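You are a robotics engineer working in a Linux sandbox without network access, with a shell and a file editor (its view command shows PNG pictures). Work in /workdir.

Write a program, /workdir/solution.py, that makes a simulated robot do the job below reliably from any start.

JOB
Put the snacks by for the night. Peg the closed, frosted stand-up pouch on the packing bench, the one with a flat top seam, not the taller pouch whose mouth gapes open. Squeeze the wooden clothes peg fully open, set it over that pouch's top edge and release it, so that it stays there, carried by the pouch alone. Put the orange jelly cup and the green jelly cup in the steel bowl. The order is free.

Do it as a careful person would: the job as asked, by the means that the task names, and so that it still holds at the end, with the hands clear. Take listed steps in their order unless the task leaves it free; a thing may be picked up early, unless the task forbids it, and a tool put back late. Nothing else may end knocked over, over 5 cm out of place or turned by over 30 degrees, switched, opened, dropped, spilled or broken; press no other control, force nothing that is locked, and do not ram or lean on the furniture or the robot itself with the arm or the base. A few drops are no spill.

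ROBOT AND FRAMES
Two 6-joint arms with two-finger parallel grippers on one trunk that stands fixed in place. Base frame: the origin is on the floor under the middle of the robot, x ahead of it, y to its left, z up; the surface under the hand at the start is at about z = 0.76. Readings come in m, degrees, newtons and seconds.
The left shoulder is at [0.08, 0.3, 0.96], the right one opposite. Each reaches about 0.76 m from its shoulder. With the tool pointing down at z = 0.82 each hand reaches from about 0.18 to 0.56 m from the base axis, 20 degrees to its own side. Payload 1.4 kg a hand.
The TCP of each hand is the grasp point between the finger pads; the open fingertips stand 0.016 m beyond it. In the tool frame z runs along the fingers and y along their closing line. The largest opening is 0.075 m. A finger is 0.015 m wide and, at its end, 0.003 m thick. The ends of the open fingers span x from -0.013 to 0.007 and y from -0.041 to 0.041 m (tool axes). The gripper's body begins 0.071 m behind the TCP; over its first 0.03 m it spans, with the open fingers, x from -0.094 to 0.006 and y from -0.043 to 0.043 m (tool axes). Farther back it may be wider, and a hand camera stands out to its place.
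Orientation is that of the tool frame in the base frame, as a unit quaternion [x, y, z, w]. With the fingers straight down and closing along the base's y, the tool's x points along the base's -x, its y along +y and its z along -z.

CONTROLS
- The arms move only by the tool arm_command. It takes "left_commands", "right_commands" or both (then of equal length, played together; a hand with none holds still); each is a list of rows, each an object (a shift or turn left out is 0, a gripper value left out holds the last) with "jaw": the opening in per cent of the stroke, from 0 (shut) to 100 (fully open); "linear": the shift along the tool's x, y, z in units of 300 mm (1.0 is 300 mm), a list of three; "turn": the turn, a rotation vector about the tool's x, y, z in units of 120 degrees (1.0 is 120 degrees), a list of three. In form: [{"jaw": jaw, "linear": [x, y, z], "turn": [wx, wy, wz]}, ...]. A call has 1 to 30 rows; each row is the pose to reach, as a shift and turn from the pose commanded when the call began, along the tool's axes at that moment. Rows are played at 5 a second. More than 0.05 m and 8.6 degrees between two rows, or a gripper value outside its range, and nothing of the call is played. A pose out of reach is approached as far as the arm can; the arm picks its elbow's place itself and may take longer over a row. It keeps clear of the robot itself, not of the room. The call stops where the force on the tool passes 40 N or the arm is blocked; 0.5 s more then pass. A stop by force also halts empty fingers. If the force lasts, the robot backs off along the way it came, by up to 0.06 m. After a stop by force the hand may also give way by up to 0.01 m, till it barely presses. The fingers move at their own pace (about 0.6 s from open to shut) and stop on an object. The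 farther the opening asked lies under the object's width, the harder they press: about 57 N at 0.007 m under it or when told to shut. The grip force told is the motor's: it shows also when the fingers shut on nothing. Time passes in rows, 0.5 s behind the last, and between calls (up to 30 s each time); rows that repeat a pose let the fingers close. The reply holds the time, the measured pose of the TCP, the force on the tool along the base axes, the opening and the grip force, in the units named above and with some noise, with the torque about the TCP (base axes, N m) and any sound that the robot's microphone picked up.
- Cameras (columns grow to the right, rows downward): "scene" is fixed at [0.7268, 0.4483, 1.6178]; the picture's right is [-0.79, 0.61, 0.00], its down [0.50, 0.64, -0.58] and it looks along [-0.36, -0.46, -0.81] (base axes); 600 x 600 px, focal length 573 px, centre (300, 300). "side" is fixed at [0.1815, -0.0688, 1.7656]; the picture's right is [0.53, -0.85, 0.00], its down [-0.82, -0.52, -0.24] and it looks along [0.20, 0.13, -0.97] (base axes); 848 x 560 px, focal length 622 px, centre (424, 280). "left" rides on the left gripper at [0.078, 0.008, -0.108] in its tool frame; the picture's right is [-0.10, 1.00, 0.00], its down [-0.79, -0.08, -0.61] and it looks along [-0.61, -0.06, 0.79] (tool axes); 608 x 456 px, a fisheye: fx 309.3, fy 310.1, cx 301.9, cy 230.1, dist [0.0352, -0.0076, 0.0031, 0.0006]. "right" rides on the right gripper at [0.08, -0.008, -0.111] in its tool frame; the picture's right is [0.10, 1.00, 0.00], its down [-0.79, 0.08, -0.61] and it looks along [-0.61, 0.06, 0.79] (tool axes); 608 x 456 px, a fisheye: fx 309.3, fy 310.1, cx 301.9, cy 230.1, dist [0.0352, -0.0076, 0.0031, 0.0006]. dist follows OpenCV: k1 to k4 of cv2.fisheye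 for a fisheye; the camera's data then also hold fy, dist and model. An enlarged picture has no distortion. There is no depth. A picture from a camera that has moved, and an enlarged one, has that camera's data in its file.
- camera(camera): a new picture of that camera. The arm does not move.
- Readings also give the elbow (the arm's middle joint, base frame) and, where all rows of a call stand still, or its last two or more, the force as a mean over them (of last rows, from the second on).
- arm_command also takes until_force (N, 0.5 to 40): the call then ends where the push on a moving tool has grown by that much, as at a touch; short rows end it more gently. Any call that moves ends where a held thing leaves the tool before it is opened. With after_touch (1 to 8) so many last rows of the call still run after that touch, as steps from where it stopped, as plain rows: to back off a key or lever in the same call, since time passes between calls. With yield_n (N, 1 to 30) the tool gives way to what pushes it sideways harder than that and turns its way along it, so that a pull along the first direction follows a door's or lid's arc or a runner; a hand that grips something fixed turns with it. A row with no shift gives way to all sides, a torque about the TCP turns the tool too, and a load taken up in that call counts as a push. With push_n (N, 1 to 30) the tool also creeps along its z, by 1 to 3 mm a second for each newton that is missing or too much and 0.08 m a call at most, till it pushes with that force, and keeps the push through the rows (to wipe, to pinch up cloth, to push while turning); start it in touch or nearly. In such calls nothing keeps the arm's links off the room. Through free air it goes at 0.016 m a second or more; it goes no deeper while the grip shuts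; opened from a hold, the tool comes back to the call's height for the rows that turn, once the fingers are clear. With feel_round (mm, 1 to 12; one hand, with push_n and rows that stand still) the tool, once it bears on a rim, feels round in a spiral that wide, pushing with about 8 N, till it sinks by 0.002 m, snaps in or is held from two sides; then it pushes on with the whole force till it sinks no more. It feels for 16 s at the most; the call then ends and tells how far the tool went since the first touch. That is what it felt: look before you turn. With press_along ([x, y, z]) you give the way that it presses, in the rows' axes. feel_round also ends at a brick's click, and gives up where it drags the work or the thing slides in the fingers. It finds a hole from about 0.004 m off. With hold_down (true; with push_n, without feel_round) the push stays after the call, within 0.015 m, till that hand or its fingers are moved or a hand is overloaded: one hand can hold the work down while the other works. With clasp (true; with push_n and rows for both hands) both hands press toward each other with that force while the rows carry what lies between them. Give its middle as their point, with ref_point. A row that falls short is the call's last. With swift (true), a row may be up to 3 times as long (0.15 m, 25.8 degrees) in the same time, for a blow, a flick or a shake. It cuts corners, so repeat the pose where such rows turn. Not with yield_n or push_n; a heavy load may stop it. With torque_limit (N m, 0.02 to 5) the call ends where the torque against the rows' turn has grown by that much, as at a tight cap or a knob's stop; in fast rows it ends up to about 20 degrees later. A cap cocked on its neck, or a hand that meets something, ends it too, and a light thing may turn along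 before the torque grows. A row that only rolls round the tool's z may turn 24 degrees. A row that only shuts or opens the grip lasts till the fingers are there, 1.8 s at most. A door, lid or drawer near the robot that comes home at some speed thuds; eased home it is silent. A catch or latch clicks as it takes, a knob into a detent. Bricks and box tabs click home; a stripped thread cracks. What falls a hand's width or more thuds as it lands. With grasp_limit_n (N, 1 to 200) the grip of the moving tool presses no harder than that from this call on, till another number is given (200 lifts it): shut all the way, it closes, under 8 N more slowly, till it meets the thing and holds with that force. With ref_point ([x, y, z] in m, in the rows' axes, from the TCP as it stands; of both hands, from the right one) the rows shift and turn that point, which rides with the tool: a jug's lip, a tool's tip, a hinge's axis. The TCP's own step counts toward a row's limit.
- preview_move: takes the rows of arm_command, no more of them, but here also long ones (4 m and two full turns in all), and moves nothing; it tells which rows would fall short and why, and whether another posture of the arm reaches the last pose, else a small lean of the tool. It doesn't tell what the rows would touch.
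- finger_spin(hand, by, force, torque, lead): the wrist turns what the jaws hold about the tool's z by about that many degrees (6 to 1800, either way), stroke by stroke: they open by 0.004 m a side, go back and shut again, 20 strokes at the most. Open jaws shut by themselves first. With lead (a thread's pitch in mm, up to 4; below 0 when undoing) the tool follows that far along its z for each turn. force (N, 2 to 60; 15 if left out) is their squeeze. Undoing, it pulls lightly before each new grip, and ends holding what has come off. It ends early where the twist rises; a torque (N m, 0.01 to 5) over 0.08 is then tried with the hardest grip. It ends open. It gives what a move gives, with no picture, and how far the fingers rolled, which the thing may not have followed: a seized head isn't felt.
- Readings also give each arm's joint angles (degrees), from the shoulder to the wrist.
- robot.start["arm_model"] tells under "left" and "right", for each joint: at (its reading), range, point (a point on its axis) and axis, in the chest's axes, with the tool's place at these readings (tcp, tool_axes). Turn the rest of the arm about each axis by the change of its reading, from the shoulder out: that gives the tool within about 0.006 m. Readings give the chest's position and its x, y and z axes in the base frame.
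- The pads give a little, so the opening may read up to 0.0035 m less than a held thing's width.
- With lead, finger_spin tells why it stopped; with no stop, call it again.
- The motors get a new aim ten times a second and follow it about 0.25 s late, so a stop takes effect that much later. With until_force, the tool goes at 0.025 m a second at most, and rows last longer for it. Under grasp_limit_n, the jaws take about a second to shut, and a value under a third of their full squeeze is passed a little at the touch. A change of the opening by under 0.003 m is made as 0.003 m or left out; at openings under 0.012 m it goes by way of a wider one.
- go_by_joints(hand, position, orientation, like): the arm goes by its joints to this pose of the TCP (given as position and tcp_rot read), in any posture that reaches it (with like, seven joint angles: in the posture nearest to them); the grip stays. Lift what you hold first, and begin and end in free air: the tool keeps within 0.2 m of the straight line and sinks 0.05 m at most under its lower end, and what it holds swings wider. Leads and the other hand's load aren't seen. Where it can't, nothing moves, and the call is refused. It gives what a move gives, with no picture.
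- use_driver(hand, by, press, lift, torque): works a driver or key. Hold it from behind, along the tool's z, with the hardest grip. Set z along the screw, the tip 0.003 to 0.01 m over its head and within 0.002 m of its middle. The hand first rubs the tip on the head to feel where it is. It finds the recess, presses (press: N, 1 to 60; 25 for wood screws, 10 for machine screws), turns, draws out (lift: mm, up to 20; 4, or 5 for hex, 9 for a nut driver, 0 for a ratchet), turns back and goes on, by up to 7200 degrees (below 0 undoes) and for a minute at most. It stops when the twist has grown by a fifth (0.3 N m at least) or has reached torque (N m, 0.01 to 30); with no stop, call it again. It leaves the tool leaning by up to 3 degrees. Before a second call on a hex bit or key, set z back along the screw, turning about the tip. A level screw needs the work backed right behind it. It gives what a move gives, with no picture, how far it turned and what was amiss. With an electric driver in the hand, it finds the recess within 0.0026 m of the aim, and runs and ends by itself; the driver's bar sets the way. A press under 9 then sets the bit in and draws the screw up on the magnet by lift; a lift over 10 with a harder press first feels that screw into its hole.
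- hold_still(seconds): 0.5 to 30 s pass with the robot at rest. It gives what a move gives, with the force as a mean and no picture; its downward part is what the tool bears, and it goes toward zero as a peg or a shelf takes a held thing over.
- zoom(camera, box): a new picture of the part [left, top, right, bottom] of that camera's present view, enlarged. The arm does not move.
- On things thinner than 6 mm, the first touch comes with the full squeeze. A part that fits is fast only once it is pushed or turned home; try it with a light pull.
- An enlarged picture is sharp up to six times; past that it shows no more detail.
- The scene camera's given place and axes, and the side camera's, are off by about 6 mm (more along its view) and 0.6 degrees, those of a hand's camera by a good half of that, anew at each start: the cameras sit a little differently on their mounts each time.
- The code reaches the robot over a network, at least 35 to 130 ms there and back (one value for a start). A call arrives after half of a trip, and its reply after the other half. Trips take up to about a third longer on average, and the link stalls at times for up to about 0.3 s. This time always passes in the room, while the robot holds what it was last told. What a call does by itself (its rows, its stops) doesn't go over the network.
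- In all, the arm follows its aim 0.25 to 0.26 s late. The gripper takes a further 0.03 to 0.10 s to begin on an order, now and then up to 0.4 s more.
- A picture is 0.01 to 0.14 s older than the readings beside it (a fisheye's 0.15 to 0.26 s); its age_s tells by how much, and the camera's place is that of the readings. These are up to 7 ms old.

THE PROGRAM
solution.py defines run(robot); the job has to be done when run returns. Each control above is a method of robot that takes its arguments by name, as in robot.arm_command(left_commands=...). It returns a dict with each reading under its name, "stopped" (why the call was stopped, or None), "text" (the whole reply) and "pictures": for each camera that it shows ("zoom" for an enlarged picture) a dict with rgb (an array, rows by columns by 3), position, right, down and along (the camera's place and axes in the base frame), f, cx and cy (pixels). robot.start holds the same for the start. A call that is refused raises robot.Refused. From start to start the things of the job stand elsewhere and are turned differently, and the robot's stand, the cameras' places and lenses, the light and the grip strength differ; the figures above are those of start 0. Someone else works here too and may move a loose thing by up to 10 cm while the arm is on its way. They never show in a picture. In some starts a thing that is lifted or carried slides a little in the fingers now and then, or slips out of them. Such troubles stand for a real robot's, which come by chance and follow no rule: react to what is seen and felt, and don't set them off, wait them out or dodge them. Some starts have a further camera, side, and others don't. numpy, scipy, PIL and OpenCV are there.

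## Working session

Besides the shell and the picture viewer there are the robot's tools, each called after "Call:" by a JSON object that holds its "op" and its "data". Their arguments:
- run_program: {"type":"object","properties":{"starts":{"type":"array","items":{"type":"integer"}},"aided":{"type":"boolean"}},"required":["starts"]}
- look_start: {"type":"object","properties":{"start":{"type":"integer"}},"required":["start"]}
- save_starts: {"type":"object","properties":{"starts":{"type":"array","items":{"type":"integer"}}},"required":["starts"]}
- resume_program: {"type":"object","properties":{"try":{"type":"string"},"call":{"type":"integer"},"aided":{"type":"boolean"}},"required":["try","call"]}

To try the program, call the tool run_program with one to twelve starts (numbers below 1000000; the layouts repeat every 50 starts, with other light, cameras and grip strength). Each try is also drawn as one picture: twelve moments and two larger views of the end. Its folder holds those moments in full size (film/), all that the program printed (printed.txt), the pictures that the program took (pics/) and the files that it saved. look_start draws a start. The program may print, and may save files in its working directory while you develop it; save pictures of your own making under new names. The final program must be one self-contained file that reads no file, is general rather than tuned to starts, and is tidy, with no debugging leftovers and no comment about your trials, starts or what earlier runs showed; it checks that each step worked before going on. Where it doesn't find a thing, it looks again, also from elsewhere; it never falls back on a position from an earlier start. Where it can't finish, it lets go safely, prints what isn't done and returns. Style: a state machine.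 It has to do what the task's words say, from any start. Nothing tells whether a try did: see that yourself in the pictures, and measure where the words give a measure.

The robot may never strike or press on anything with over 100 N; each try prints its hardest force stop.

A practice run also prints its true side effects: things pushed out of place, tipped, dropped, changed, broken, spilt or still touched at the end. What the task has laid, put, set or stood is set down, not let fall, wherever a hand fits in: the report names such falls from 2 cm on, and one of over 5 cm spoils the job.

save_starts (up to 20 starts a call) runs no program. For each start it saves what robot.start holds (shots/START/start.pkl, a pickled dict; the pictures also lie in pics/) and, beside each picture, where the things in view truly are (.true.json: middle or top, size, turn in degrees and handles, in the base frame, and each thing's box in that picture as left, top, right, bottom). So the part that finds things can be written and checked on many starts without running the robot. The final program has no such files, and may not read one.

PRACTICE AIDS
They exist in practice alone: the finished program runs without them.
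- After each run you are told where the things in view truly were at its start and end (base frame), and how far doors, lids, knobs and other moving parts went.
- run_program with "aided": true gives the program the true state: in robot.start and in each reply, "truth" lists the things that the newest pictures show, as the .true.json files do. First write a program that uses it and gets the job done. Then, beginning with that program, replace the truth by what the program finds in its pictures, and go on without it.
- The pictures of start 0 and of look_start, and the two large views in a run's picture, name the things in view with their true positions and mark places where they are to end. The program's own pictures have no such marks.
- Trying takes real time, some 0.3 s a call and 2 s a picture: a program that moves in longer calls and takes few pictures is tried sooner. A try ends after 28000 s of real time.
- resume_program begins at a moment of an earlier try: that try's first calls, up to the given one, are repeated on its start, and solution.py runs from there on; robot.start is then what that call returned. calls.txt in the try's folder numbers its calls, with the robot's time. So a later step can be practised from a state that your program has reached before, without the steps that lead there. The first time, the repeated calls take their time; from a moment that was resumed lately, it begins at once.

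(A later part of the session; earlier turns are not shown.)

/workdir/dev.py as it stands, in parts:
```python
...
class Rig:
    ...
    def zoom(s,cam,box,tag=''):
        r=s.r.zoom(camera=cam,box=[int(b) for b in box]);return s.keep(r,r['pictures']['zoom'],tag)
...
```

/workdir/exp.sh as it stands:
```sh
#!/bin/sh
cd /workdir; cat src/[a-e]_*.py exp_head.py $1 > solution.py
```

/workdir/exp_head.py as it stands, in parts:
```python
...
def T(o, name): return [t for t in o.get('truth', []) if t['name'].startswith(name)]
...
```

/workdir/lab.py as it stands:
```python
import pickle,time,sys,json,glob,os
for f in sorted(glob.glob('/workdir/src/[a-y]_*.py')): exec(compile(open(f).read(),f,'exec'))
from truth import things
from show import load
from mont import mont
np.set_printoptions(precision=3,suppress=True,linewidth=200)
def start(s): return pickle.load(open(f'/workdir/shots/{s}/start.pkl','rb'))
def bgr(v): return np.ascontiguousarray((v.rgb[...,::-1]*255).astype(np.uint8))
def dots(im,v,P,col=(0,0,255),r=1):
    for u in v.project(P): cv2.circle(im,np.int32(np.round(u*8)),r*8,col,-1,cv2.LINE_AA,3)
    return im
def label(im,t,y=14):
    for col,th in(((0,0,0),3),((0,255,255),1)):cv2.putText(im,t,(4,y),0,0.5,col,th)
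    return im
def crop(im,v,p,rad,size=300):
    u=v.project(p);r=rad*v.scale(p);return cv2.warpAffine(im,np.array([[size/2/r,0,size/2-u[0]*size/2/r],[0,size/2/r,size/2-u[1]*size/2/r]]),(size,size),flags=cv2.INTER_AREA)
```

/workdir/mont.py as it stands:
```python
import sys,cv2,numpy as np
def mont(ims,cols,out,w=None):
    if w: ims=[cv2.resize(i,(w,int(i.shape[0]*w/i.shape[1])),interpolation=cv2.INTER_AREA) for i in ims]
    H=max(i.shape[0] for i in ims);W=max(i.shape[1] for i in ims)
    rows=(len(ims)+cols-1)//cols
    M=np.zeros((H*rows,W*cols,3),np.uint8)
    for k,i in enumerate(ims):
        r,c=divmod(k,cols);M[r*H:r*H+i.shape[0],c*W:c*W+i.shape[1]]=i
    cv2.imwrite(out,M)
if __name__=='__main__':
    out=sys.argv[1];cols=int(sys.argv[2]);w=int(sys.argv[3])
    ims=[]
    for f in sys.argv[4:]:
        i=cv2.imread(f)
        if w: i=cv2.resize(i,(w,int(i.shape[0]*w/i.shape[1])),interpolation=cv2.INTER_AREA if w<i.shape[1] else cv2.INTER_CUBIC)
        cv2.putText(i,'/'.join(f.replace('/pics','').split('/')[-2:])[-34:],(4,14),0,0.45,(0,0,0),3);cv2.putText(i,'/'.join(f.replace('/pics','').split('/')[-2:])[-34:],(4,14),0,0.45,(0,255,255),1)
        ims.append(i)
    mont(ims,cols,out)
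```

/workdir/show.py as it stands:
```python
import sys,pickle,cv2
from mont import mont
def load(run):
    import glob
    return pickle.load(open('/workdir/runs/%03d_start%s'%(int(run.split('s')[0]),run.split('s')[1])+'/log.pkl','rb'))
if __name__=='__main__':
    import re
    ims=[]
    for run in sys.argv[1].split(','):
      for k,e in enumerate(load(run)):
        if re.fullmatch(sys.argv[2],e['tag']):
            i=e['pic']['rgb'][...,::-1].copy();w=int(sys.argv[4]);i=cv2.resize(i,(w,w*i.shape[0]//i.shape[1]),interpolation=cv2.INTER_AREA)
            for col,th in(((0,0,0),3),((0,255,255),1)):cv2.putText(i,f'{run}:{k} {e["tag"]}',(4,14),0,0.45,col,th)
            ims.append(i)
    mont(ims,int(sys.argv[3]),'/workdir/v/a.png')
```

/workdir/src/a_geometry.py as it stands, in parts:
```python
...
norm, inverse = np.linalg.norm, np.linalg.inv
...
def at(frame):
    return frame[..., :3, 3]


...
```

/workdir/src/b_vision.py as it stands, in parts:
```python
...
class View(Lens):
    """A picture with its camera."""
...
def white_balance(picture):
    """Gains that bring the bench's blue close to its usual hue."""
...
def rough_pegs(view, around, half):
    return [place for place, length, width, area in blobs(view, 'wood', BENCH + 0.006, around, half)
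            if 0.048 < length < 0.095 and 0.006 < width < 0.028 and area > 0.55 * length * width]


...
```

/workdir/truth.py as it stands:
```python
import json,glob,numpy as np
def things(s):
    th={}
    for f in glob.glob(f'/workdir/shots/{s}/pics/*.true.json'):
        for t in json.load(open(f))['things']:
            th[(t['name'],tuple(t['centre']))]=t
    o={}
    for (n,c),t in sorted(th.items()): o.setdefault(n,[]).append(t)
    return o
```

```bash
cd /workdir; sed -n '/HOVER/,$p' runs/049_start2/log.txt | grep -v '^  \[[0-9]*\] #' | cut -c1-220; echo; grep -n 'left peg\|right peg\|fork\|^[a-z]' runs/049_start6/log.txt runs/049_start14/log.txt | cut -c6-220
```

```text
[78] t=106.5 HOVER ['peg'] left
  [80] onto_pouch left -0.19
  [84] see_mouth [ 30.7 -11.5  39.3] tip -0.8 lean -0.5 skew 0.7 w=0.0078 | pivot est [ 31.  -11.   39.3] true [ 27.5 -12.1  39. ] jaw 12.0 ptilt 0
  [85] line left left [-1.3 -1.1 -3.5  0.3 -0.2  0.1] F=[-3.5, 1.3, -2.0] w=0.0078
  [86] line left left [ 0.6  0.3  0.9 -0.   0.1 -0.1] F=[3.4, -2.6, 0.5] w=0.0078
  [87] line left left [ 1.3  1.4  0.5 -0.2  0.3 -0.1] F=[3.2, -2.5, 2.6] w=0.0078
  [88] line left left [-0.7 -1.1 -0.8  0.2 -0.1  0.1] F=[3.7, -2.2, 1.1] w=0.0078
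  [89] line left left [-0.8 -0.4  0.3  0.1 -0.  -0.2] F=[0.3, -0.6, -1.4] w=0.0078
  [90] see_mouth [14.3 -1.8 22.4] tip 0.7 lean 0.3 skew -0.3 w=0.0078 | pivot est [14.1 -2.2 22.4] true [11.  -1.9 21. ] jaw 12.0 ptilt 0
  [91] line left left [ 2.4  1.8  2.3 -0.6  0.   0.4] F=[0.7, 0.9, 2.8] w=0.0078
  [92] line left left [-0.6 -0.2 -1.5 -0.1 -0.2 -0.2] F=[2.4, -0.7, 0.8] w=0.0078
  [93] line left left [-1.3 -1.1 -0.9  0.3 -0.1  0.1] F=[-1.3, 1.8, -2.2] w=0.0078
  [94] line left left [-0.3  1.2 -1.  -0.1  0.1  0. ] F=[0.4, -0.3, -1.1] w=0.0078
  [95] line left left [ 0.4 -1.3 -0.8  0.2  0.1  0.2] F=[2.9, -2.2, 0.1] w=0.0078
  [96] see_mouth [14.5  0.2 15.2] tip -0.5 lean -0.1 skew -0.0 w=0.0078 | pivot est [14.6  0.5 15.2] true [11.7 -0.  13. ] jaw 12.0 ptilt 0
[96] t=131.4 LOWER_PEG ['peg'] left
  [97] see_mouth [14.7  0.3 15.3] tip -0.2 lean 0.1 skew 0.0 w=0.0078 | pivot est [14.7  0.4 15.3] true [11.7 -0.  13. ] jaw 12.0 ptilt 0
  [98] creep rise -4.0 across 0.0 F=[4.3, -2.5, 1.4]
  [99] see_mouth [14.5  0.2 12. ] tip -0.1 lean -0.2 skew -0.2 w=0.0078 | pivot est [14.7  0.3 12. ] true [11.7 -0.  10. ] jaw 12.0 ptilt 0
  [100] creep rise -4.0 across 0.0 F=[4.9, -2.8, 1.3]
  [101] see_mouth [14.5 -0.2  6.8] tip -0.2 lean 0.2 skew -0.3 w=0.0078 | pivot est [14.4 -0.1  6.8] true [11.7 -0.   5. ] jaw 12.0 ptilt 0
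  [102] creep rise -3.9 across 0.7 F=[-0.1, -0.3, -0.1]
  [103] see_mouth [13.8  0.   3.4] tip -0.3 lean -0.5 skew -0.3 w=0.0078 | pivot est [14.1  0.3  3.4] true [11.7 -0.   2. ] jaw 12.0 ptilt 0
  [104] creep rise -2.6 across 0.5 F=[3.1, -2.7, 2.7]
  [105] see_mouth [13.4  0.4  1.8] tip -0.2 lean -0.1 skew -0.3 w=0.0078 | pivot est [13.5  0.6  1.8] true [11.1  1.3 -0. ] jaw 12.0 ptilt 0
  [106] creep rise -1.9 across 0.0 F=[3.9, -2.8, 1.7]
  [107] see_mouth [13.8  0.8  1.6] tip 0.1 lean 0.4 skew -0.2 w=0.0078 | pivot est [13.5  0.7  1.6] true [11.1  1.3 -1. ] jaw 12.0 ptilt 0
  [108] creep rise 6.6 across 0.0 F=[-2.6, 1.9, -0.7]
  [109] see_mouth [13.7  0.2  6.1] tip -0.4 lean -0.4 skew -0.3 w=0.0078 | pivot est [13.9  0.4  6.1] true [10.8  0.3  4. ] jaw 12.0 ptilt 0
  [110] creep rise -3.6 across 1.8 F=[3.5, -2.6, 1.8]
  [111] see_mouth [12.   1.5  3.7] tip 0.0 lean -0.1 skew -0.7 w=0.0078 | pivot est [12.1  1.5  3.7] true [10.2  1.6  2. ] jaw 12.0 ptilt 0
  [112] creep rise -2.7 across 0.5 F=[3.4, -1.4, 1.7]
  [113] see_mouth [11.5  2.3  2.5] tip -0.0 lean -0.4 skew -0.6 w=0.0078 | pivot est [11.8  2.3  2.5] true [9.6 2.9 1. ] jaw 12.0 ptilt 0
  [114] creep rise -2.2 across -0.0 F=[4.3, -2.0, 1.6]
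  [115] see_mouth [11.2  2.2 -0.4] tip -0.1 lean -0.7 skew -0.5 w=0.0078 | pivot est [11.6  2.2 -0.4] true [ 9.6  2.9 -2. ] jaw 12.0 ptilt 0
  [116] creep rise -1.0 across -0.0 F=[2.4, -2.1, 1.8]
  [117] see_mouth [11.4  2.1 -1.2] tip -0.2 lean -0.8 skew -0.3 w=0.0078 | pivot est [12.   2.3 -1.2] true [ 9.2  2.  -3. ] jaw 12.0 ptilt 0
  [118] creep rise -0.8 across -0.0 F=[3.0, -2.1, 1.5]
  [119] see_mouth [11.9  2.  -2.2] tip -0.1 lean -0.6 skew -0.3 w=0.0078 | pivot est [12.2  2.  -2.2] true [ 9.2  2.  -5. ] jaw 12.0 ptilt 0
  [120] creep rise -0.8 across 0.0 F=[4.0, -1.7, 1.0]
  [121] see_mouth [11.9  1.6 -3.3] tip -0.1 lean -0.3 skew -0.5 w=0.0078 | pivot est [12.1  1.7 -3.3] true [10.2  1.6 -6. ] jaw 12.0 ptilt 0
[121] t=154.2 RELEASE_PEG ['peg'] left
  [122] grip left (0, 14) -> 0.0078 F=39.5
  [123] grip left (0, 6) -> 0.0078 F=39.2
  [125] grip left (0.02,) -> 0.0198 F=0.1
  [126] grip left (0.045,) -> 0.0449 F=0.1
  [127] line left left [-1.7  0.3  0.  -0.3 -0.4  0.1] F=[0.4, 0.8, -1.8] w=0.0449
[129] t=165.9 CHOOSE [] left
[129] t=165.9 CHECK [] left
done

049_start6/log.txt:38:take: the peg is not where it was
049_start6/log.txt:73:take: the peg is not where it was
049_start6/log.txt:107:take: the peg is not where it was
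049_start6/log.txt:141:  [45] #28 right peg q=0.78 at [415.8  42.  760.3] err [-3.2 24.  -5.7] yaw -7.3 ttilt 0 intool [-22.9  11.3 160.8] up [-0.5 -3.6 57.2]
049_start6/log.txt:142:  fork 0.084 side [ -55.6 -249.8  115.3]
049_start6/log.txt:144:  [48] #29 right peg q=0.84 at [415.4  17.6 763.6] err [-3.6 -0.4 -2.4] yaw -2.4 ttilt 0 intool [ 28.2 -21.9  61.8] up [-2.1 -2.8 57.2]
049_start6/log.txt:145:  [48] #30 right peg q=0.84 at [415.4  17.6 763.6] err [-3.6 -0.4 -2.4] yaw -2.4 ttilt 0 intool [ 28.2 -21.9  61.8] up [-2.  -2.8 57.2]
049_start6/log.txt:147:  [50] #31 right peg q=1.00 at [419.   15.9 762.8] err [-0.  -2.1 -3.2] yaw -3.0 ttilt 0 intool [15.7 -3.9 28.1] up [-1.2  0.3 57.3]
049_start6/log.txt:148:  [50] #32 right peg q=1.00 at [418.9  15.9 763. ] err [-0.1 -2.1 -3. ] yaw -3.0 ttilt 0 intool [15.7 -3.9 28. ] up [-1.3  0.4 57.3]
049_start6/log.txt:150:  [52] #33 right peg q=0.92 at [419.1  15.3 764.6] err [ 0.1 -2.7 -1.4] yaw -3.1 ttilt 0 intool [18.4 -0.7  8.5] up [-2.7 -1.4 57.2]
049_start6/log.txt:151:  [52] #34 right peg q=0.95 at [418.3  14.9 765.8] err [-0.7 -3.1 -0.2] yaw -2.9 ttilt 0 intool [18.9 -0.7  7.1] up [-3.8 -0.4 57.2]
049_start6/log.txt:155:hand_over: the hands cannot meet
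049_start6/log.txt:156:not done: peg
049_start14/log.txt:38:  [14] #9 right peg q=0.91 at [396.1 -75.8 765.7] err [ 2.1  0.2 -0.3] yaw -2.2 ttilt 0 intool [-11.6   7.2 139.8] up [ 1.7  2.5 57.2]
049_start14/log.txt:39:  fork 0.117 side [  7.  207.9 165. ]
049_start14/log.txt:41:  [17] #10 right peg q=1.00 at [391.5 -74.8 765.6] err [-2.5  1.2 -0.4] yaw -3.2 ttilt 0 intool [20.5  2.9 64.9] up [-0.7 -0.  57.3]
049_start14/log.txt:42:  [17] #11 right peg q=1.00 at [391.5 -74.8 765.7] err [-2.5  1.2 -0.3] yaw -3.2 ttilt 0 intool [20.5  2.9 64.8] up [-0.8  0.3 57.3]
049_start14/log.txt:44:  [19] #12 right peg q=1.00 at [391.  -74.  765.5] err [-3.   2.  -0.5] yaw -3.3 ttilt 0 intool [19.7  0.6 32.7] up [-1.6 -0.8 57.3]
049_start14/log.txt:45:  [19] #13 right peg q=1.00 at [391.  -74.  765.5] err [-3.   2.  -0.5] yaw -3.3 ttilt 0 intool [19.7  0.6 32.7] up [-1.6 -0.8 57.3]
049_start14/log.txt:47:  [21] #14 right peg q=0.99 at [390.4 -73.8 765. ] err [-3.6  2.2 -1. ] yaw -3.0 ttilt 0 intool [19.9 -0.8 12.6] up [-0.4 -1.1 57.3]
049_start14/log.txt:48:  [21] #15 right peg q=1.00 at [390.4 -73.9 765.5] err [-3.6  2.1 -0.5] yaw -3.0 ttilt 0 intool [20.  -0.9 12.1] up [-1.1 -0.9 57.3]
049_start14/log.txt:53:  [28] #16 left peg q=0.93 at [369.9 -54.3 890.3] err [-6.1 -6.3 -3.7] yaw -0.7 ttilt 57 intool [ 1.8  2.2 84.5] up [-13.7  44.5  33.4]
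049_start14/log.txt:56:  [31] #17 left peg q=0.93 at [372.6 -51.7 889.9] err [-3.4 -3.7 -4.1] yaw -0.3 ttilt 57 intool [16.5 -2.  59.3] up [-13.6  44.2  33.8]
049_start14/log.txt:62:  [37] #18 left peg q=0.86 at [373.3 -50.2 891.9] err [-2.7 -2.2 -2.1] yaw -0.7 ttilt 57 intool [13.2  1.2 34.1] up [-13.4  44.1  34. ]
049_start14/log.txt:67:  [42] #19 left peg q=0.55 at [372.  -47.3 895.8] err [-4.   0.7  1.8] yaw 0.2 ttilt 57 intool [13.3 -0.1 18.6] up [-12.2  46.5  31.2]
049_start14/log.txt:68:hand_over: the peg is not to be seen in the hand
049_start14/log.txt:109:take: the peg is not where it was
049_start14/log.txt:143:take: the peg is not where it was
049_start14/log.txt:177:take: the peg is not where it was
049_start14/log.txt:178:not done: peg
```

```bash
cd /workdir && grep 'grip \|left peg\|^\[' runs/049_start2/log.txt | cut -c1-200 | head -50; ls runs/049_start6/pics | head -40 | grep png | tr '\n' ' '; sed -n 25,40p runs/049_start6/log.txt | cut -c1-170
```

```text
[0] t=0.0 PREPARE ['peg'] None
[4] t=5.7 CHOOSE ['peg'] None
[7] t=5.7 TAKE ['peg'] right
  [8] grip right (0.028,) -> 0.0278 F=0.1
  [25] grip right (0, 200) -> 0.0092 F=54.8
[26] t=28.7 HAND_OVER ['peg'] right
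[26] t=28.7 RECOVER ['peg'] right
  [30] grip right (0.028,) -> 0.0281 F=0.1
[32] t=42.9 CHOOSE ['peg'] right
[35] t=42.9 TAKE ['peg'] right
  [36] grip right (0.028,) -> 0.0281 F=0.0
  [55] grip right (0, 200) -> 0.0092 F=54.5
[56] t=70.0 HAND_OVER ['peg'] right
  [58] grip left (0.026,) -> 0.0257 F=0.0
  [61] #33 left peg q=0.89 at [ 388.1 -116.1  981.3] err [-3.9 -7.1  9.3] yaw -1.8 ttilt 51 intool [ 7.4  5.9 81.4] up [-13.   41.7  37.1]
  [65] #34 left peg q=0.89 at [ 390.1 -114.2  982.3] err [-1.9 -5.2 10.3] yaw -1.7 ttilt 51 intool [12.9 -1.1 60.8] up [-13.1  41.7  37.1]
  [68] #35 left peg q=0.90 at [ 390.4 -114.1  981.3] err [-1.6 -4.1  8.3] yaw -2.0 ttilt 51 intool [ 8.8 -1.2 38.6] up [-13.5  41.8  36.8]
  [73] #36 left peg q=0.91 at [ 390.5 -114.   981.6] err [-1.5 -4.   8.6] yaw -2.1 ttilt 51 intool [ 9.6 -0.  25.8] up [-13.5  42.   36.5]
  [74] grip left (0, 28) -> 0.0114 F=24.5
  [75] grip right (0.03,) -> 0.0302 F=0.2
  [77] #37 left peg q=0.93 at [ 391.4 -114.4  982.2] err [-1.6 -4.4  8.2] yaw -6.5 ttilt 52 intool [ 9.8 -1.4 26.1] up [-12.7  42.1  36.7]
[78] t=106.5 HOVER ['peg'] left
  [83] #40 left peg q=0.71 at [440.9 146.4 999. ] err [-2.1  0.4  1. ] yaw 103.4 ttilt 96 intool [12.6 -0.  25.1] up [-57.3  -1.1  -0.4]
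  [84] #42 left peg q=0.63 at [439.9 146.1 999.5] err [-3.1  0.1  1.5] yaw 118.4 ttilt 96 intool [13.2  0.1 24.1] up [-57.3  -1.2  -0.1]
  [90] #44 left peg q=0.69 at [458.6 140.3 981.7] err [-3.4 -1.7  1.7] yaw 68.7 ttilt 96 intool [13.3 -0.3 24.8] up [-57.3  -0.7  -1. ]
  [96] #46 left peg q=0.69 at [459.6 139.4 973.6] err [-2.4 -0.6  0.6] yaw 124.4 ttilt 96 intool [12.8 -0.  25.4] up [-57.3  -1.5   0. ]
[96] t=131.4 LOWER_PEG ['peg'] left
  [97] #48 left peg q=0.70 at [459.4 139.6 973.9] err [-2.6 -0.4  0.9] yaw 107.5 ttilt 96 intool [12.8  0.2 25.1] up [-57.3  -1.2  -0.4]
  [99] #50 left peg q=0.74 at [459.3 139.7 970.1] err [-2.7 -0.3  1.1] yaw 109.6 ttilt 96 intool [13.1  0.1 25.2] up [-57.3  -1.6  -0.4]
  [101] #52 left peg q=0.77 at [459.4 139.7 965.2] err [-2.6 -0.3  1.2] yaw 119.5 ttilt 96 intool [12.6 -0.1 24.9] up [-57.3  -1.2  -0.1]
  [103] #54 left peg q=0.79 at [459.8 139.1 961.9] err [-2.2 -0.9  0.9] yaw 124.1 ttilt 96 intool [12.6  0.2 25.5] up [-57.3  -1.9  -0. ]
  [105] #56 left peg q=0.81 at [460.2 138.8 960.3] err [-2.8 -1.2  1.3] yaw 118.5 ttilt 96 intool [12.4 -0.1 25.3] up [-57.3  -1.4  -0.1]
  [107] #58 left peg q=0.79 at [460.1 138.5 959.7] err [-2.9 -0.5  1.7] yaw 95.4 ttilt 96 intool [12.9 -0.3 25. ] up [-57.3  -0.9  -0.5]
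  [109] #60 left peg q=0.76 at [459.8 138.6 964.2] err [-3.2 -1.4  0.2] yaw 127.2 ttilt 95 intool [12.8 -0.1 25.2] up [-57.3  -1.6   0.1]
  [111] #62 left peg q=0.75 at [461.4 137.6 962.6] err [-2.6 -1.4  1.6] yaw 106.7 ttilt 96 intool [12.7 -0.2 25.3] up [-57.3  -1.4  -0.3]
  [113] #64 left peg q=0.75 at [462.4 137.6 961.2] err [-2.6 -1.4  1.2] yaw 104.2 ttilt 96 intool [12.7 -0.4 25.2] up [-57.3  -1.6  -0.4]
  [115] #66 left peg q=0.60 at [462.3 137.6 958.1] err [-2.7 -1.4  1.1] yaw 113.6 ttilt 96 intool [13.1 -0.1 25.6] up [-57.3  -2.1  -0.2]
  [117] #68 left peg q=0.64 at [461.8 137.1 957.1] err [-3.2 -1.9  1.1] yaw 115.8 ttilt 96 intool [13.  -0.3 25.3] up [-57.3  -2.3  -0.2]
  [119] #70 left peg q=0.62 at [461.6 137.7 955.7] err [-3.4 -1.3  0.7] yaw 114.3 ttilt 96 intool [13.2 -0.4 25.2] up [-57.3  -2.1  -0.3]
  [121] #72 left peg q=0.78 at [461.7 137.7 954.9] err [-2.3 -1.3  0.9] yaw 114.0 ttilt 96 intool [12.7 -0.2 25.4] up [-57.3  -1.9  -0.3]
[121] t=154.2 RELEASE_PEG ['peg'] left
  [122] grip left (0, 14) -> 0.0078 F=39.5
  [123] grip left (0, 6) -> 0.0078 F=39.2
  [125] grip left (0.02,) -> 0.0198 F=0.1
  [126] grip left (0.045,) -> 0.0449 F=0.1
  [128] #73 left peg q=0.56 at [464.6 124.6 954.4] err [-27.4 -68.4 156.4] yaw -15.4 ttilt 68 intool [ 21.3 -12.8  65.8] up [-55.1   7.9 -13.8]
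[129] t=165.9 CHOOSE [] left
[129] t=165.9 CHECK [] left
000_left.png 000_right.png 000_scene.png 000_side.png 001_zoom.png 003_zoom.png 006_side.png 007_zoom.png 008_zoom.png 012_side.png 013_zoom.png 014_zoom.png 015_right.png 018_side.png 019_zoom.png 020_zoom.png 024_side.png 025_zoom.png 026_zoom.png 027_zoom.png   [7] onto_pouch right -inf
  [7] onto_pouch right -inf
  [7] onto_pouch right -inf
  [7] onto_pouch right -inf
  [7] onto_pouch right -inf
  [7] grasp left -0.83
  [7] grasp right -0.69
[7] t=5.2 TAKE ['peg'] right
  [8] grip right (0.028,) -> 0.0276 F=0.0
  [8] vantage right -0.43
  [10] #6 side bowl q=0.74 at [ 620.8 -263.1  849.8] err [ 2.8 -1.1 -0.2] yaw -38.4 ttilt 0
  [11] #7 side pouch q=1.00 at [594.7  41.9 869.1] err [ 0.7 -0.1  4.6] yaw 0.5 ttilt 0
  [12] #8 side peg q=0.76 at [422.   15.7 764. ] err [ 3.  -2.3 -2. ] yaw -0.1 ttilt 0
take: the peg is not where it was
[13] t=13.1 RECOVER ['peg'] right
[14] t=18.7 CHOOSE ['peg'] right
```

```bash
cd /workdir && grep -h 'limit\|regrip\|  open' runs/0[34]*/printed.txt | cut -c1-130 | head -70; grep -h 'grip left (0, 2\|grip left (0, 3\|grip right (0, [123]' runs/*/log.txt runs/*/printed.txt | head
```

```text
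limit 14 F 16.5 pouch [0] 102.7 [470 112 952] 8.9 tilt 95 w 0.0092 [1.0, -0.03, -0.06] 
limit 8 F 7.7 pouch [0] 103.9 [470 112 952] 8.7 tilt 95 w 0.0095 [1.0, -0.02, -0.06] 
limit 4 F 8.0 pouch [0] 105.1 [470 112 952] 8.7 tilt 95 w 0.0095 [1.0, -0.02, -0.06] 
limit 2 F 7.0 pouch [0] 106.3 [470 112 952] 8.7 tilt 95 w 0.0097 [1.0, -0.02, -0.06] 
limit 1 F 5.4 pouch [0] 107.5 [470 112 952] 8.6 tilt 95 w 0.0097 [1.0, -0.02, -0.06] 
limit 1 F 5.8 pouch [0] 108.7 [470 112 952] 8.6 tilt 95 w 0.0097 [1.0, -0.02, -0.06] 
limit 1 F 5.1 pouch [0] 110.5 [470 112 952] 8.6 tilt 95 w 0.0097 [1.0, -0.02, -0.06] 
limit 14 F 14.5 pouch [0] 106.0 [470 112 947] 10.4 tilt 95 w 0.009 [1.0, -0.03, -0.06] 
limit 8 F 7.6 pouch [0] 107.2 [470 112 947] 10.1 tilt 95 w 0.0092 [1.0, -0.02, -0.07] 
limit 4 F 7.2 pouch [0] 108.4 [470 112 947] 10.1 tilt 95 w 0.0092 [1.0, -0.02, -0.07] 
limit 2 F 5.8 pouch [0] 109.6 [470 112 947] 10.1 tilt 95 w 0.0092 [1.0, -0.02, -0.07] 
limit 1 F 5.4 pouch [0] 111.3 [471 111 947] 10.1 tilt 95 w 0.0095 [1.0, -0.02, -0.09] 
limit 1 F 5.9 pouch [0] 113.0 [471 111 947] 10.1 tilt 95 w 0.0095 [1.0, -0.02, -0.09] 
limit 1 F 5.7 pouch [0] 114.8 [471 112 947] 10.1 tilt 95 w 0.0095 [1.0, -0.02, -0.09] 
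limit 14 F 15.6 pouch [0] 104.2 [470 112 950] 9.5 tilt 95 w 0.009 [1.0, -0.03, -0.06] 
limit 8 F 7.8 pouch [0] 105.4 [470 112 949] 9.3 tilt 95 w 0.0095 [1.0, -0.03, -0.06] 
limit 4 F 7.4 pouch [0] 106.6 [470 112 949] 9.3 tilt 95 w 0.0095 [1.0, -0.03, -0.06] 
limit 2 F 6.2 pouch [0] 107.8 [471 112 949] 9.3 tilt 95 w 0.0095 [1.0, -0.02, -0.07] 
limit 1 F 5.3 pouch [0] 109.7 [471 112 949] 9.3 tilt 95 w 0.0095 [1.0, -0.02, -0.07] 
limit 1 F 5.9 pouch [0] 111.4 [471 112 950] 9.3 tilt 95 w 0.0095 [1.0, -0.02, -0.07] 
limit 1 F 5.8 pouch [0] 113.1 [471 112 950] 9.3 tilt 95 w 0.0095 [1.0, -0.02, -0.07] 
limit 14 F 15.3 pouch [(0, -2.0)] 110.3 [472 112 949] 9.8 tilt 95 w 0.009 [1.0, 0.03, -0.05] 
limit 6 F 7.7 pouch [(0, -2.0)] 111.5 [472 112 949] 9.6 tilt 95 w 0.0095 [1.0, 0.03, -0.05] 
limit 1 F 5.6 pouch [(0, -2.0)] 113.6 [472 112 949] 9.6 tilt 95 w 0.0095 [1.0, 0.03, -0.06] 
limit 1 F 5.3 pouch [(0, -2.0)] 115.3 [473 112 949] 9.6 tilt 95 w 0.0095 [1.0, 0.03, -0.06] 
limits (14, 6, 1) F 6.1 105.0 [470 112 952] 8.6 tilt 95 w 0.0097 [1.0, -0.02, -0.06] 
   open (0, -3.0) 106.7 [470 112 952] 7.4 tilt 94 w 0.0198 [1.0, 0.0, -0.06] 
   regrip (0, -3.0) 110.0 [470 112 952] 12.0 tilt 96 w 0.0083 [1.0, 0.0, -0.07] 
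limits (14, 4) F 37.2 112.3 [470 112 952] 12.0 tilt 96 w 0.0083 [1.0, 0.0, -0.07] 
   open (0, -3.0) 113.8 [470 112 952] 7.4 tilt 95 w 0.0192 [1.0, 0.0, -0.06] 
   regrip (0, -3.0) 116.7 [470 112 952] 12.0 tilt 96 w 0.0083 [1.0, 0.0, -0.07] 
limits (14, 8) F 28.7 119.1 [470 112 952] 12.0 tilt 96 w 0.0083 [1.0, -0.01, -0.07] 
   open (0, -3.0) 120.3 [470 112 952] 7.5 tilt 95 w 0.0192 [1.0, 0.0, -0.07] 
   regrip (0, -3.0) 123.3 [470 112 951] 12.0 tilt 96 w 0.0083 [1.0, 0.0, -0.07] 
limits (14, 11) F 29.0 125.7 [470 112 951] 12.0 tilt 96 w 0.0083 [1.0, 0.0, -0.07] 
   open (0, -3.0) 127.1 [470 112 951] 7.5 tilt 95 w 0.0192 [1.0, 0.0, -0.06] 
   regrip (0, -3.0) 130.1 [470 112 951] 12.0 tilt 96 w 0.0083 [1.0, 0.0, -0.07] 
limits (14,) F 29.5 131.3 [470 112 951] 12.0 tilt 96 w 0.0083 [1.0, 0.0, -0.07] 
   open (0, -3.0) 132.5 [470 112 951] 7.6 tilt 95 w 0.0192 [1.0, 0.0, -0.06] 
   regrip (0, -3.0) 135.5 [470 112 951] 12.0 tilt 96 w 0.008 [1.0, 0.0, -0.07] 
limits (18,) F 30.1 136.7 [470 112 951] 12.0 tilt 96 w 0.008 [1.0, 0.0, -0.07] 
   open (None, None) 138.1 [525 178 765] -0.0 tilt 90 w 0.019 [0.01, 0.0, -1.0] SOUND
   open (0, -4.0) 107.9 [470 112 952] 7.4 tilt 94 w 0.0198 [1.0, -0.01, -0.06] 
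   open (None, None) 116.8 [532 183 766] -0.0 tilt 180 w 0.0198 [0.88, 0.47, 0.01] SOUND
regrip F 24.8 (0, -4.0) [0.4656, 0.1129, 0.9789] 108.8 [470 112 952] 12.0 tilt 96 w 0.0085 [1.0, -0.01, -0.06] 
regrip F 42.3 (None, None) [0.4651, 0.1131, 0.9772] 116.4 [469 112 950] 12.0 tilt 96 w 0.008 [1.0, -0.03, -0.06] SOUND
limit 14 F 17.9 pouch [(0, -2.0)] 126.4 [468 113 956] 7.7 tilt 94 w 0.0095 [0.99, -0.02, -0.16] 
limit 6 F 7.9 pouch [(0, -3.0)] 127.5 [468 113 956] 7.4 tilt 94 w 0.0097 [0.99, -0.02, -0.16] 
  [26] grip right (0, 18) -> 0.027 F=15.9
  [92] grip right (0, 18) -> 0.0262 F=15.7
  [126] grip right (0, 200) -> 0.009 F=57.1
  [22] grip right (0, 200) -> 0.0094 F=53.9
  [25] grip right (0, 200) -> 0.0092 F=54.8
  [55] grip right (0, 200) -> 0.0092 F=54.5
  [74] grip left (0, 28) -> 0.0114 F=24.5
  [24] grip left (0, 200) -> 0.009 F=50.4
  [56] grip left (0, 200) -> 0.0092 F=51.2
  [85] grip left (0, 200) -> 0.0092 F=51.0
```

```bash
cd /workdir && grep -n '' runs/049_start2/calls.txt | sed -n '90,104p' | tr '\n' ';'; cat > e15.py <<'EOF'
def run(robot):
    robot.zoom(camera='left', box=[200, 150, 400, 350])
    def L(jaw, f, n=3, tag=''):
        o = robot.arm_command(left_commands=[{'jaw': jaw / 0.75}] * n, **({'grasp_limit_n': f} if f else {}))
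        j = T(o, 'clothes peg jaw')
        print(f'{tag}{jaw}/{f}: w{o["left_width"] * 1000:.1f} F{o["left_grasp_force"]:.0f} j{j[0]["now"] if j else None}', end=' | ')
    def R(jaw):
        robot.arm_command(right_commands=[{'jaw': jaw / 0.75}] * 3, grasp_limit_n=20)
    for seq in ((28, None, 14, 6, 28, 14, 6), (24, None, 14, 6, 24, 14, 6), (20, None, 14, 6, 20, 14, 6), (17, None, 14, 6, 17, 20, 23, 26, 14, 6), (12, None, 16, 20, 24, 28, 32, 14, 6)):
        L(0, seq[0]); R(25)
        for f in seq[1:]: L(0, f)
        R(0); L(24, 200); print()
EOF
./exp.sh e15.py
```

```text
90:90 125.3 s zoom;91:91 127.2 s arm_command;92:92 128.4 s arm_command;93:93 129.4 s arm_command;94:94 130.4 s arm_command;95:95 131.4 s arm_command;96:96 131.5 s zoom;97:97 132.2 s zoom;98:98 134.1 s arm_command;99:99 134.2 s zoom;100:100 135.9 s arm_command;101:101 136.0 s zoom;102:102 137.8 s arm_command;103:103 137.9 s zoom;104:104 139.5 s arm_command;
```

Call:
{"op": "resume_program", "data": {"try": "049_start2", "call": 73, "aided": true}}

```text
start 2: the program ran to its end; ended at 177 s after 56 calls; force stops 0; side effects: peg is still touched; peg jaw is still touched; picture: runs/050_start2/film.png
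truly, at the start (base frame, m): clothes peg jaw middle [0.345, -0.034, 0.769], turned to -0.0 degrees (shut 0.0, open 12.0); clothes peg middle [0.346, -0.039, 0.763], turned 107.0 degrees; green wafer roll pouch middle [0.472, 0.147, 0.84], turned -160.0 degrees; jelly cup middle [0.359, 0.264, 0.771], turned -56.0 degrees; steel mixing bowl middle [0.7, -0.151, 0.805], turned -155.0 degrees; jelly cup middle [0.453, -0.053, 0.771], turned -3.0 degrees; memo pad middle [0.579, 0.28, 0.764], turned -110.0 degrees; sealer timer dial middle [0.561, -0.415, 0.791], turned to 0.0 degrees (shut 0.0, open 240.0); clear wrapper middle [0.621, 0.311, 0.76], its own corners [[0.588, 0.349, 0.76], [0.58, 0.28, 0.76], [0.655, 0.272, 0.76], [0.662, 0.341, 0.76]], 100% lying open; sealer arm middle [0.713, -0.42, 0.902], turned to -0.0 degrees (shut 0.0, open 20.0); heat sealer middle [0.73, -0.42, 0.809], turned -90.0 degrees; tea carton flap middle [0.727, 0.162, 0.768], turned to 52.0 degrees (shut 0.0, open 88.0); foil tea packet middle [0.795, 0.167, 0.77], turned 94.0 degrees; tea carton middle [0.793, 0.167, 0.772], turned 94.0 degrees
truly, at the end (base frame, m): clothes peg jaw middle [0.401, -0.113, 0.974], turned to 2.7 degrees (shut 0.0, open 12.0); clothes peg middle [0.395, -0.107, 0.971], turned -3.0 degrees; green wafer roll pouch middle [0.472, 0.147, 0.84], turned -160.0 degrees; jelly cup middle [0.359, 0.264, 0.771], turned -56.0 degrees; steel mixing bowl middle [0.7, -0.151, 0.805], turned -155.0 degrees; jelly cup middle [0.453, -0.053, 0.771], turned -3.0 degrees; sealer timer dial middle [0.561, -0.415, 0.791], turned to 0.0 degrees (shut 0.0, open 240.0); sealer arm middle [0.713, -0.42, 0.902], turned to -0.0 degrees (shut 0.0, open 20.0)
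truly, parts that move: clothes peg jaw turns from 0 (shut) to 12 (open) degrees: -0 at the start, -0 to 12 on the way, 2.7 at the end; sealer timer dial turns from 0 (shut) to 240 (open) degrees: 0 at the start, 0 to 0 on the way, 0 at the end; sealer arm turns from 0 (shut) to 20 (open) degrees: -0 at the start, -0 to -0 on the way, -0 at the end; tea carton flap turns from 0 (shut) to 88 (open) degrees: 52 at the start, 52 to 52 on the way, 52 at the end
0/28: w11.3 F25 j0.1 | 0/None: w8.5 F27 j12.0 | 0/14: w9.7 F17 j6.8 | 0/6: w11.3 F9 j1.2 | 0/28: w8.5 F27 j12.0 | 0/14: w9.6 F17 j6.9 | 0/6: w11.2 F9 j1.3 | 24/200: w24.2 F0 j0.3 | 
0/24: w10.1 F26 j3.8 | 0/None: w8.3 F36 j12.0 | 0/14: w8.3 F36 j12.0 | 0/6: w8.3 F35 j12.0 | 0/24: w8.3 F35 j12.0 | 0/14: w8.3 F36 j12.0 | 0/6: w8.3 F36 j12.0 | 24/200: w24.3 F0 j1.0 | 
0/20: w9.7 F27 j5.5 | 0/None: w8.5 F21 j11.6 | 0/14: w8.5 F20 j11.6 | 0/6: w8.5 F20 j11.6 | 0/20: w8.5 F20 j11.6 | 0/14: w8.5 F20 j11.6 | 0/6: w8.5 F20 j11.6 | 24/200: w24.4 F0 j3.1 | 
0/17: w9.9 F16 j5.2 | 0/None: w9.7 F15 j6.3 | 0/14: w9.7 F15 j6.3 | 0/6: w8.2 F24 j12.0 | 0/17: w8.2 F24 j12.0 | 0/20: w8.2 F24 j12.0 | 0/23: w8.2 F24 j12.0 | 0/26: w8.2 F24 j12.0 | 0/14: w8.2 F24 j12.0 | 0/6: w8.2 F24 j12.0 | 24/200: w24.2 F0 j2.0 | 
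0/12: w10.9 F8 j3.1 | 0/None: w11.1 F8 j1.9 | 0/16: w8.8 F16 j9.3 | 0/20: w8.8 F16 j9.3 | 0/24: w8.1 F22 j12.0 | 0/28: w8.1 F26 j12.0 | 0/32: w8.1 F32 j12.0 | 0/14: w8.3 F18 j11.5 | 0/6: w10.7 F10 j2.7 | 24/200: w23.7 F0 j2.7 |
```

```bash
cd /workdir && cat > e15.py <<'EOF'
def run(robot):
    robot.zoom(camera='left', box=[200, 150, 400, 350])
    def L(jaw, f, n=3):
        o = robot.arm_command(left_commands=[{'jaw': jaw / 0.75}] * n, **({'grasp_limit_n': f} if f else {}))
        if jaw < 20: print(f'{jaw if jaw else ""}/{f or ""}:{o["left_width"] * 1000:.1f},{o["left_grasp_force"]:.0f}', end=' ')
        return o
    def R(jaw, f=200):
        return robot.arm_command(right_commands=[{'jaw': jaw / 0.75}] * 3, grasp_limit_n=f)
    for k in range(12):
        first, then = [(28, ()), (12, (20, 28)), (12, (28,)), (200, (28,))][k % 4]
        L(0, first); o = R(25); print(f'[{o["left_width"] * 1000:.1f},{o["left_grasp_force"]:.0f}]', end=' ')
        for f in then: L(0, f)
        o = robot.hold_still(seconds=6); print(f'[{o["left_width"] * 1000:.1f},{o["left_grasp_force"]:.0f}]', end=' ')
        o = L(0, 14)
        if o['left_grasp_force'] > 20:
            for jaw, f in ((4, 14), (0, 14), (5, 6), (0, 6)):
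                if L(jaw, f)['left_grasp_force'] < 19: break
        else: L(0, 6)
        R(0, 4); L(24, 200); R(0); print()
EOF
./exp.sh e15.py
```

```text
(no output)
```

Call:
{"op": "resume_program", "data": {"try": "049_start2", "call": 73}}

```text
start 2: the program ran to its end; ended at 343 s after 127 calls; force stops 0; side effects: peg is still touched; peg jaw is still touched; picture: runs/051_start2/film.png
truly, at the start (base frame, m): clothes peg jaw middle [0.345, -0.034, 0.769], turned to -0.0 degrees (shut 0.0, open 12.0); clothes peg middle [0.346, -0.039, 0.763], turned 107.0 degrees; green wafer roll pouch middle [0.472, 0.147, 0.84], turned -160.0 degrees; jelly cup middle [0.359, 0.264, 0.771], turned -56.0 degrees; steel mixing bowl middle [0.7, -0.151, 0.805], turned -155.0 degrees; jelly cup middle [0.453, -0.053, 0.771], turned -3.0 degrees; memo pad middle [0.579, 0.28, 0.764], turned -110.0 degrees; sealer timer dial middle [0.561, -0.415, 0.791], turned to 0.0 degrees (shut 0.0, open 240.0); clear wrapper middle [0.621, 0.311, 0.76], its own corners [[0.588, 0.349, 0.76], [0.58, 0.28, 0.76], [0.655, 0.272, 0.76], [0.662, 0.341, 0.76]], 100% lying open; sealer arm middle [0.713, -0.42, 0.902], turned to -0.0 degrees (shut 0.0, open 20.0); heat sealer middle [0.73, -0.42, 0.809], turned -90.0 degrees; tea carton flap middle [0.727, 0.162, 0.768], turned to 52.0 degrees (shut 0.0, open 88.0); foil tea packet middle [0.795, 0.167, 0.77], turned 94.0 degrees; tea carton middle [0.793, 0.167, 0.772], turned 94.0 degrees
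truly, at the end (base frame, m): clothes peg jaw middle [0.402, -0.111, 0.974], turned to -0.0 degrees (shut 0.0, open 12.0); clothes peg middle [0.397, -0.106, 0.971], turned -4.0 degrees; green wafer roll pouch middle [0.472, 0.147, 0.84], turned -160.0 degrees; jelly cup middle [0.359, 0.264, 0.771], turned -56.0 degrees; steel mixing bowl middle [0.7, -0.151, 0.805], turned -155.0 degrees; jelly cup middle [0.453, -0.053, 0.771], turned -3.0 degrees; sealer timer dial middle [0.561, -0.415, 0.791], turned to 0.0 degrees (shut 0.0, open 240.0); sealer arm middle [0.713, -0.42, 0.902], turned to -0.0 degrees (shut 0.0, open 20.0)
truly, parts that move: clothes peg jaw turns from 0 (shut) to 12 (open) degrees: -0 at the start, -0 to 12 on the way, -0 at the end; sealer timer dial turns from 0 (shut) to 240 (open) degrees: 0 at the start, 0 to 0 on the way, 0 at the end; sealer arm turns from 0 (shut) to 20 (open) degrees: -0 at the start, -0 to -0 on the way, -0 at the end; tea carton flap turns from 0 (shut) to 88 (open) degrees: 52 at the start, 52 to 52 on the way, 52 at the end
/28:11.3,25 [8.5,27] [8.5,27] /14:9.6,18 /6:11.3,9 
/12:11.3,16 [10.7,11] /20:9.7,18 /28:8.5,26 [8.5,26] /14:9.7,18 /6:11.3,8 
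/12:11.1,21 [10.1,16] /28:8.3,39 [8.3,40] /14:8.3,40 4/14:8.3,40 /14:8.3,39 5/6:8.3,40 /6:8.3,40 
/200:7.9,54 [7.9,55] /28:8.3,29 [8.3,30] /14:9.1,18 /6:11.1,9 
/28:8.3,39 [8.3,38] [8.3,38] /14:8.3,38 4/14:8.3,38 /14:8.3,38 5/6:8.3,38 /6:8.3,38 
/12:8.5,20 [8.5,20] /20:8.5,19 /28:8.1,38 [8.1,39] /14:8.1,39 4/14:8.1,38 /14:8.1,39 5/6:8.1,39 /6:8.1,39 
/12:10.0,9 [10.5,12] /28:8.1,38 [8.1,38] /14:8.1,38 4/14:8.1,38 /14:8.1,38 5/6:8.1,38 /6:8.1,38 
/200:7.9,55 [7.9,55] /28:8.1,29 [8.1,29] /14:8.8,18 /6:10.8,9 
/28:8.3,28 [8.2,28] [8.2,27] /14:8.2,27 4/14:8.2,27 /14:8.2,27 5/6:8.2,27 /6:8.2,27 
/12:10.3,14 [10.1,13] /20:9.0,16 /28:8.1,27 [8.1,27] /14:8.5,18 /6:10.7,10 
/12:10.0,12 [10.1,13] /28:7.8,42 [7.8,42] /14:7.8,42 4/14:7.8,42 /14:7.8,41 5/6:7.8,42 /6:7.8,42 
/200:7.5,55 [7.5,55] /28:7.8,29 [7.8,29] /14:8.1,17 /6:10.9,9
```

```bash
cd /workdir && cat t6.py | head -40; cat > t15.py <<'EOF'
from lab import *
ims=[]
for s in range(20):
    S=start(s);T=things(s);p=np.array(T['clothes peg'][0]['centre'])
    if p[0]>0.37 and s not in (1,8): continue
    for c in ('side','scene'):
        if c not in S['pictures']: continue
        v=View(S['pictures'][c],white_balance(S['pictures'][c]))
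        r=rough_pegs(v,(0.5,0),0.42); ok=any(norm(at(g)[:2]-p[:2])<0.05 for g in r)
        ims.append(label(crop(bgr(v),v,p,0.09,200),f'{s} {c} {ok} {len(r)}'))
mont(ims[:24],6,'v/a.png')
EOF
python3 t15.py
```

```text
import pickle,time,sys
for f in('a_geometry','b_vision'): exec(open(f'src/{f}.py').read())
from truth import things
np.set_printoptions(precision=3,suppress=True,linewidth=200)
for s in range(20):
    st=pickle.load(open(f'shots/{s}/start.pkl','rb'));T=things(s);cups=sorted(T['jelly cup'],key=lambda t:t['centre'][1])
    V={k:View(p,white_balance(p)) for k,p in st['pictures'].items()}
    t0=time.time()
    for cam in('scene','side'):
        v=V[cam];o=f'{s} {cam[:2]} '
        for n,c,t in(('g',rough_cups(v,'green',(0.5,0),0.45),cups[0]),('o',rough_cups(v,'orange',(0.5,0),0.45),cups[1]),('peg',rough_pegs(v,(0.5,0),0.45),T['clothes peg'][0]),('pou',rough_pouches(v,(0.5,0),0.45),T['green wafer roll pouch'][0]),('bowl',rough_bowls(v,(0.6,-0.1),0.3),T['steel mixing bowl'][0])):
            d=[norm(at(p)[:2]-t['centre'][:2])*1000 for p in c];o+=f'| {n} {len(c)}:{min(d,default=-1):3.0f} '
        print(o,end='   ')
    se=find_sealer(V.values());se2=find_sealer([V[k] for k in('scene','right')]);print('seal',[None if a is None else (at(a)[:2]-T['heat sealer'][0]['centre'][:2]).round(2).tolist() for a in(se,se2)],round(time.time()-t0,1))
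```

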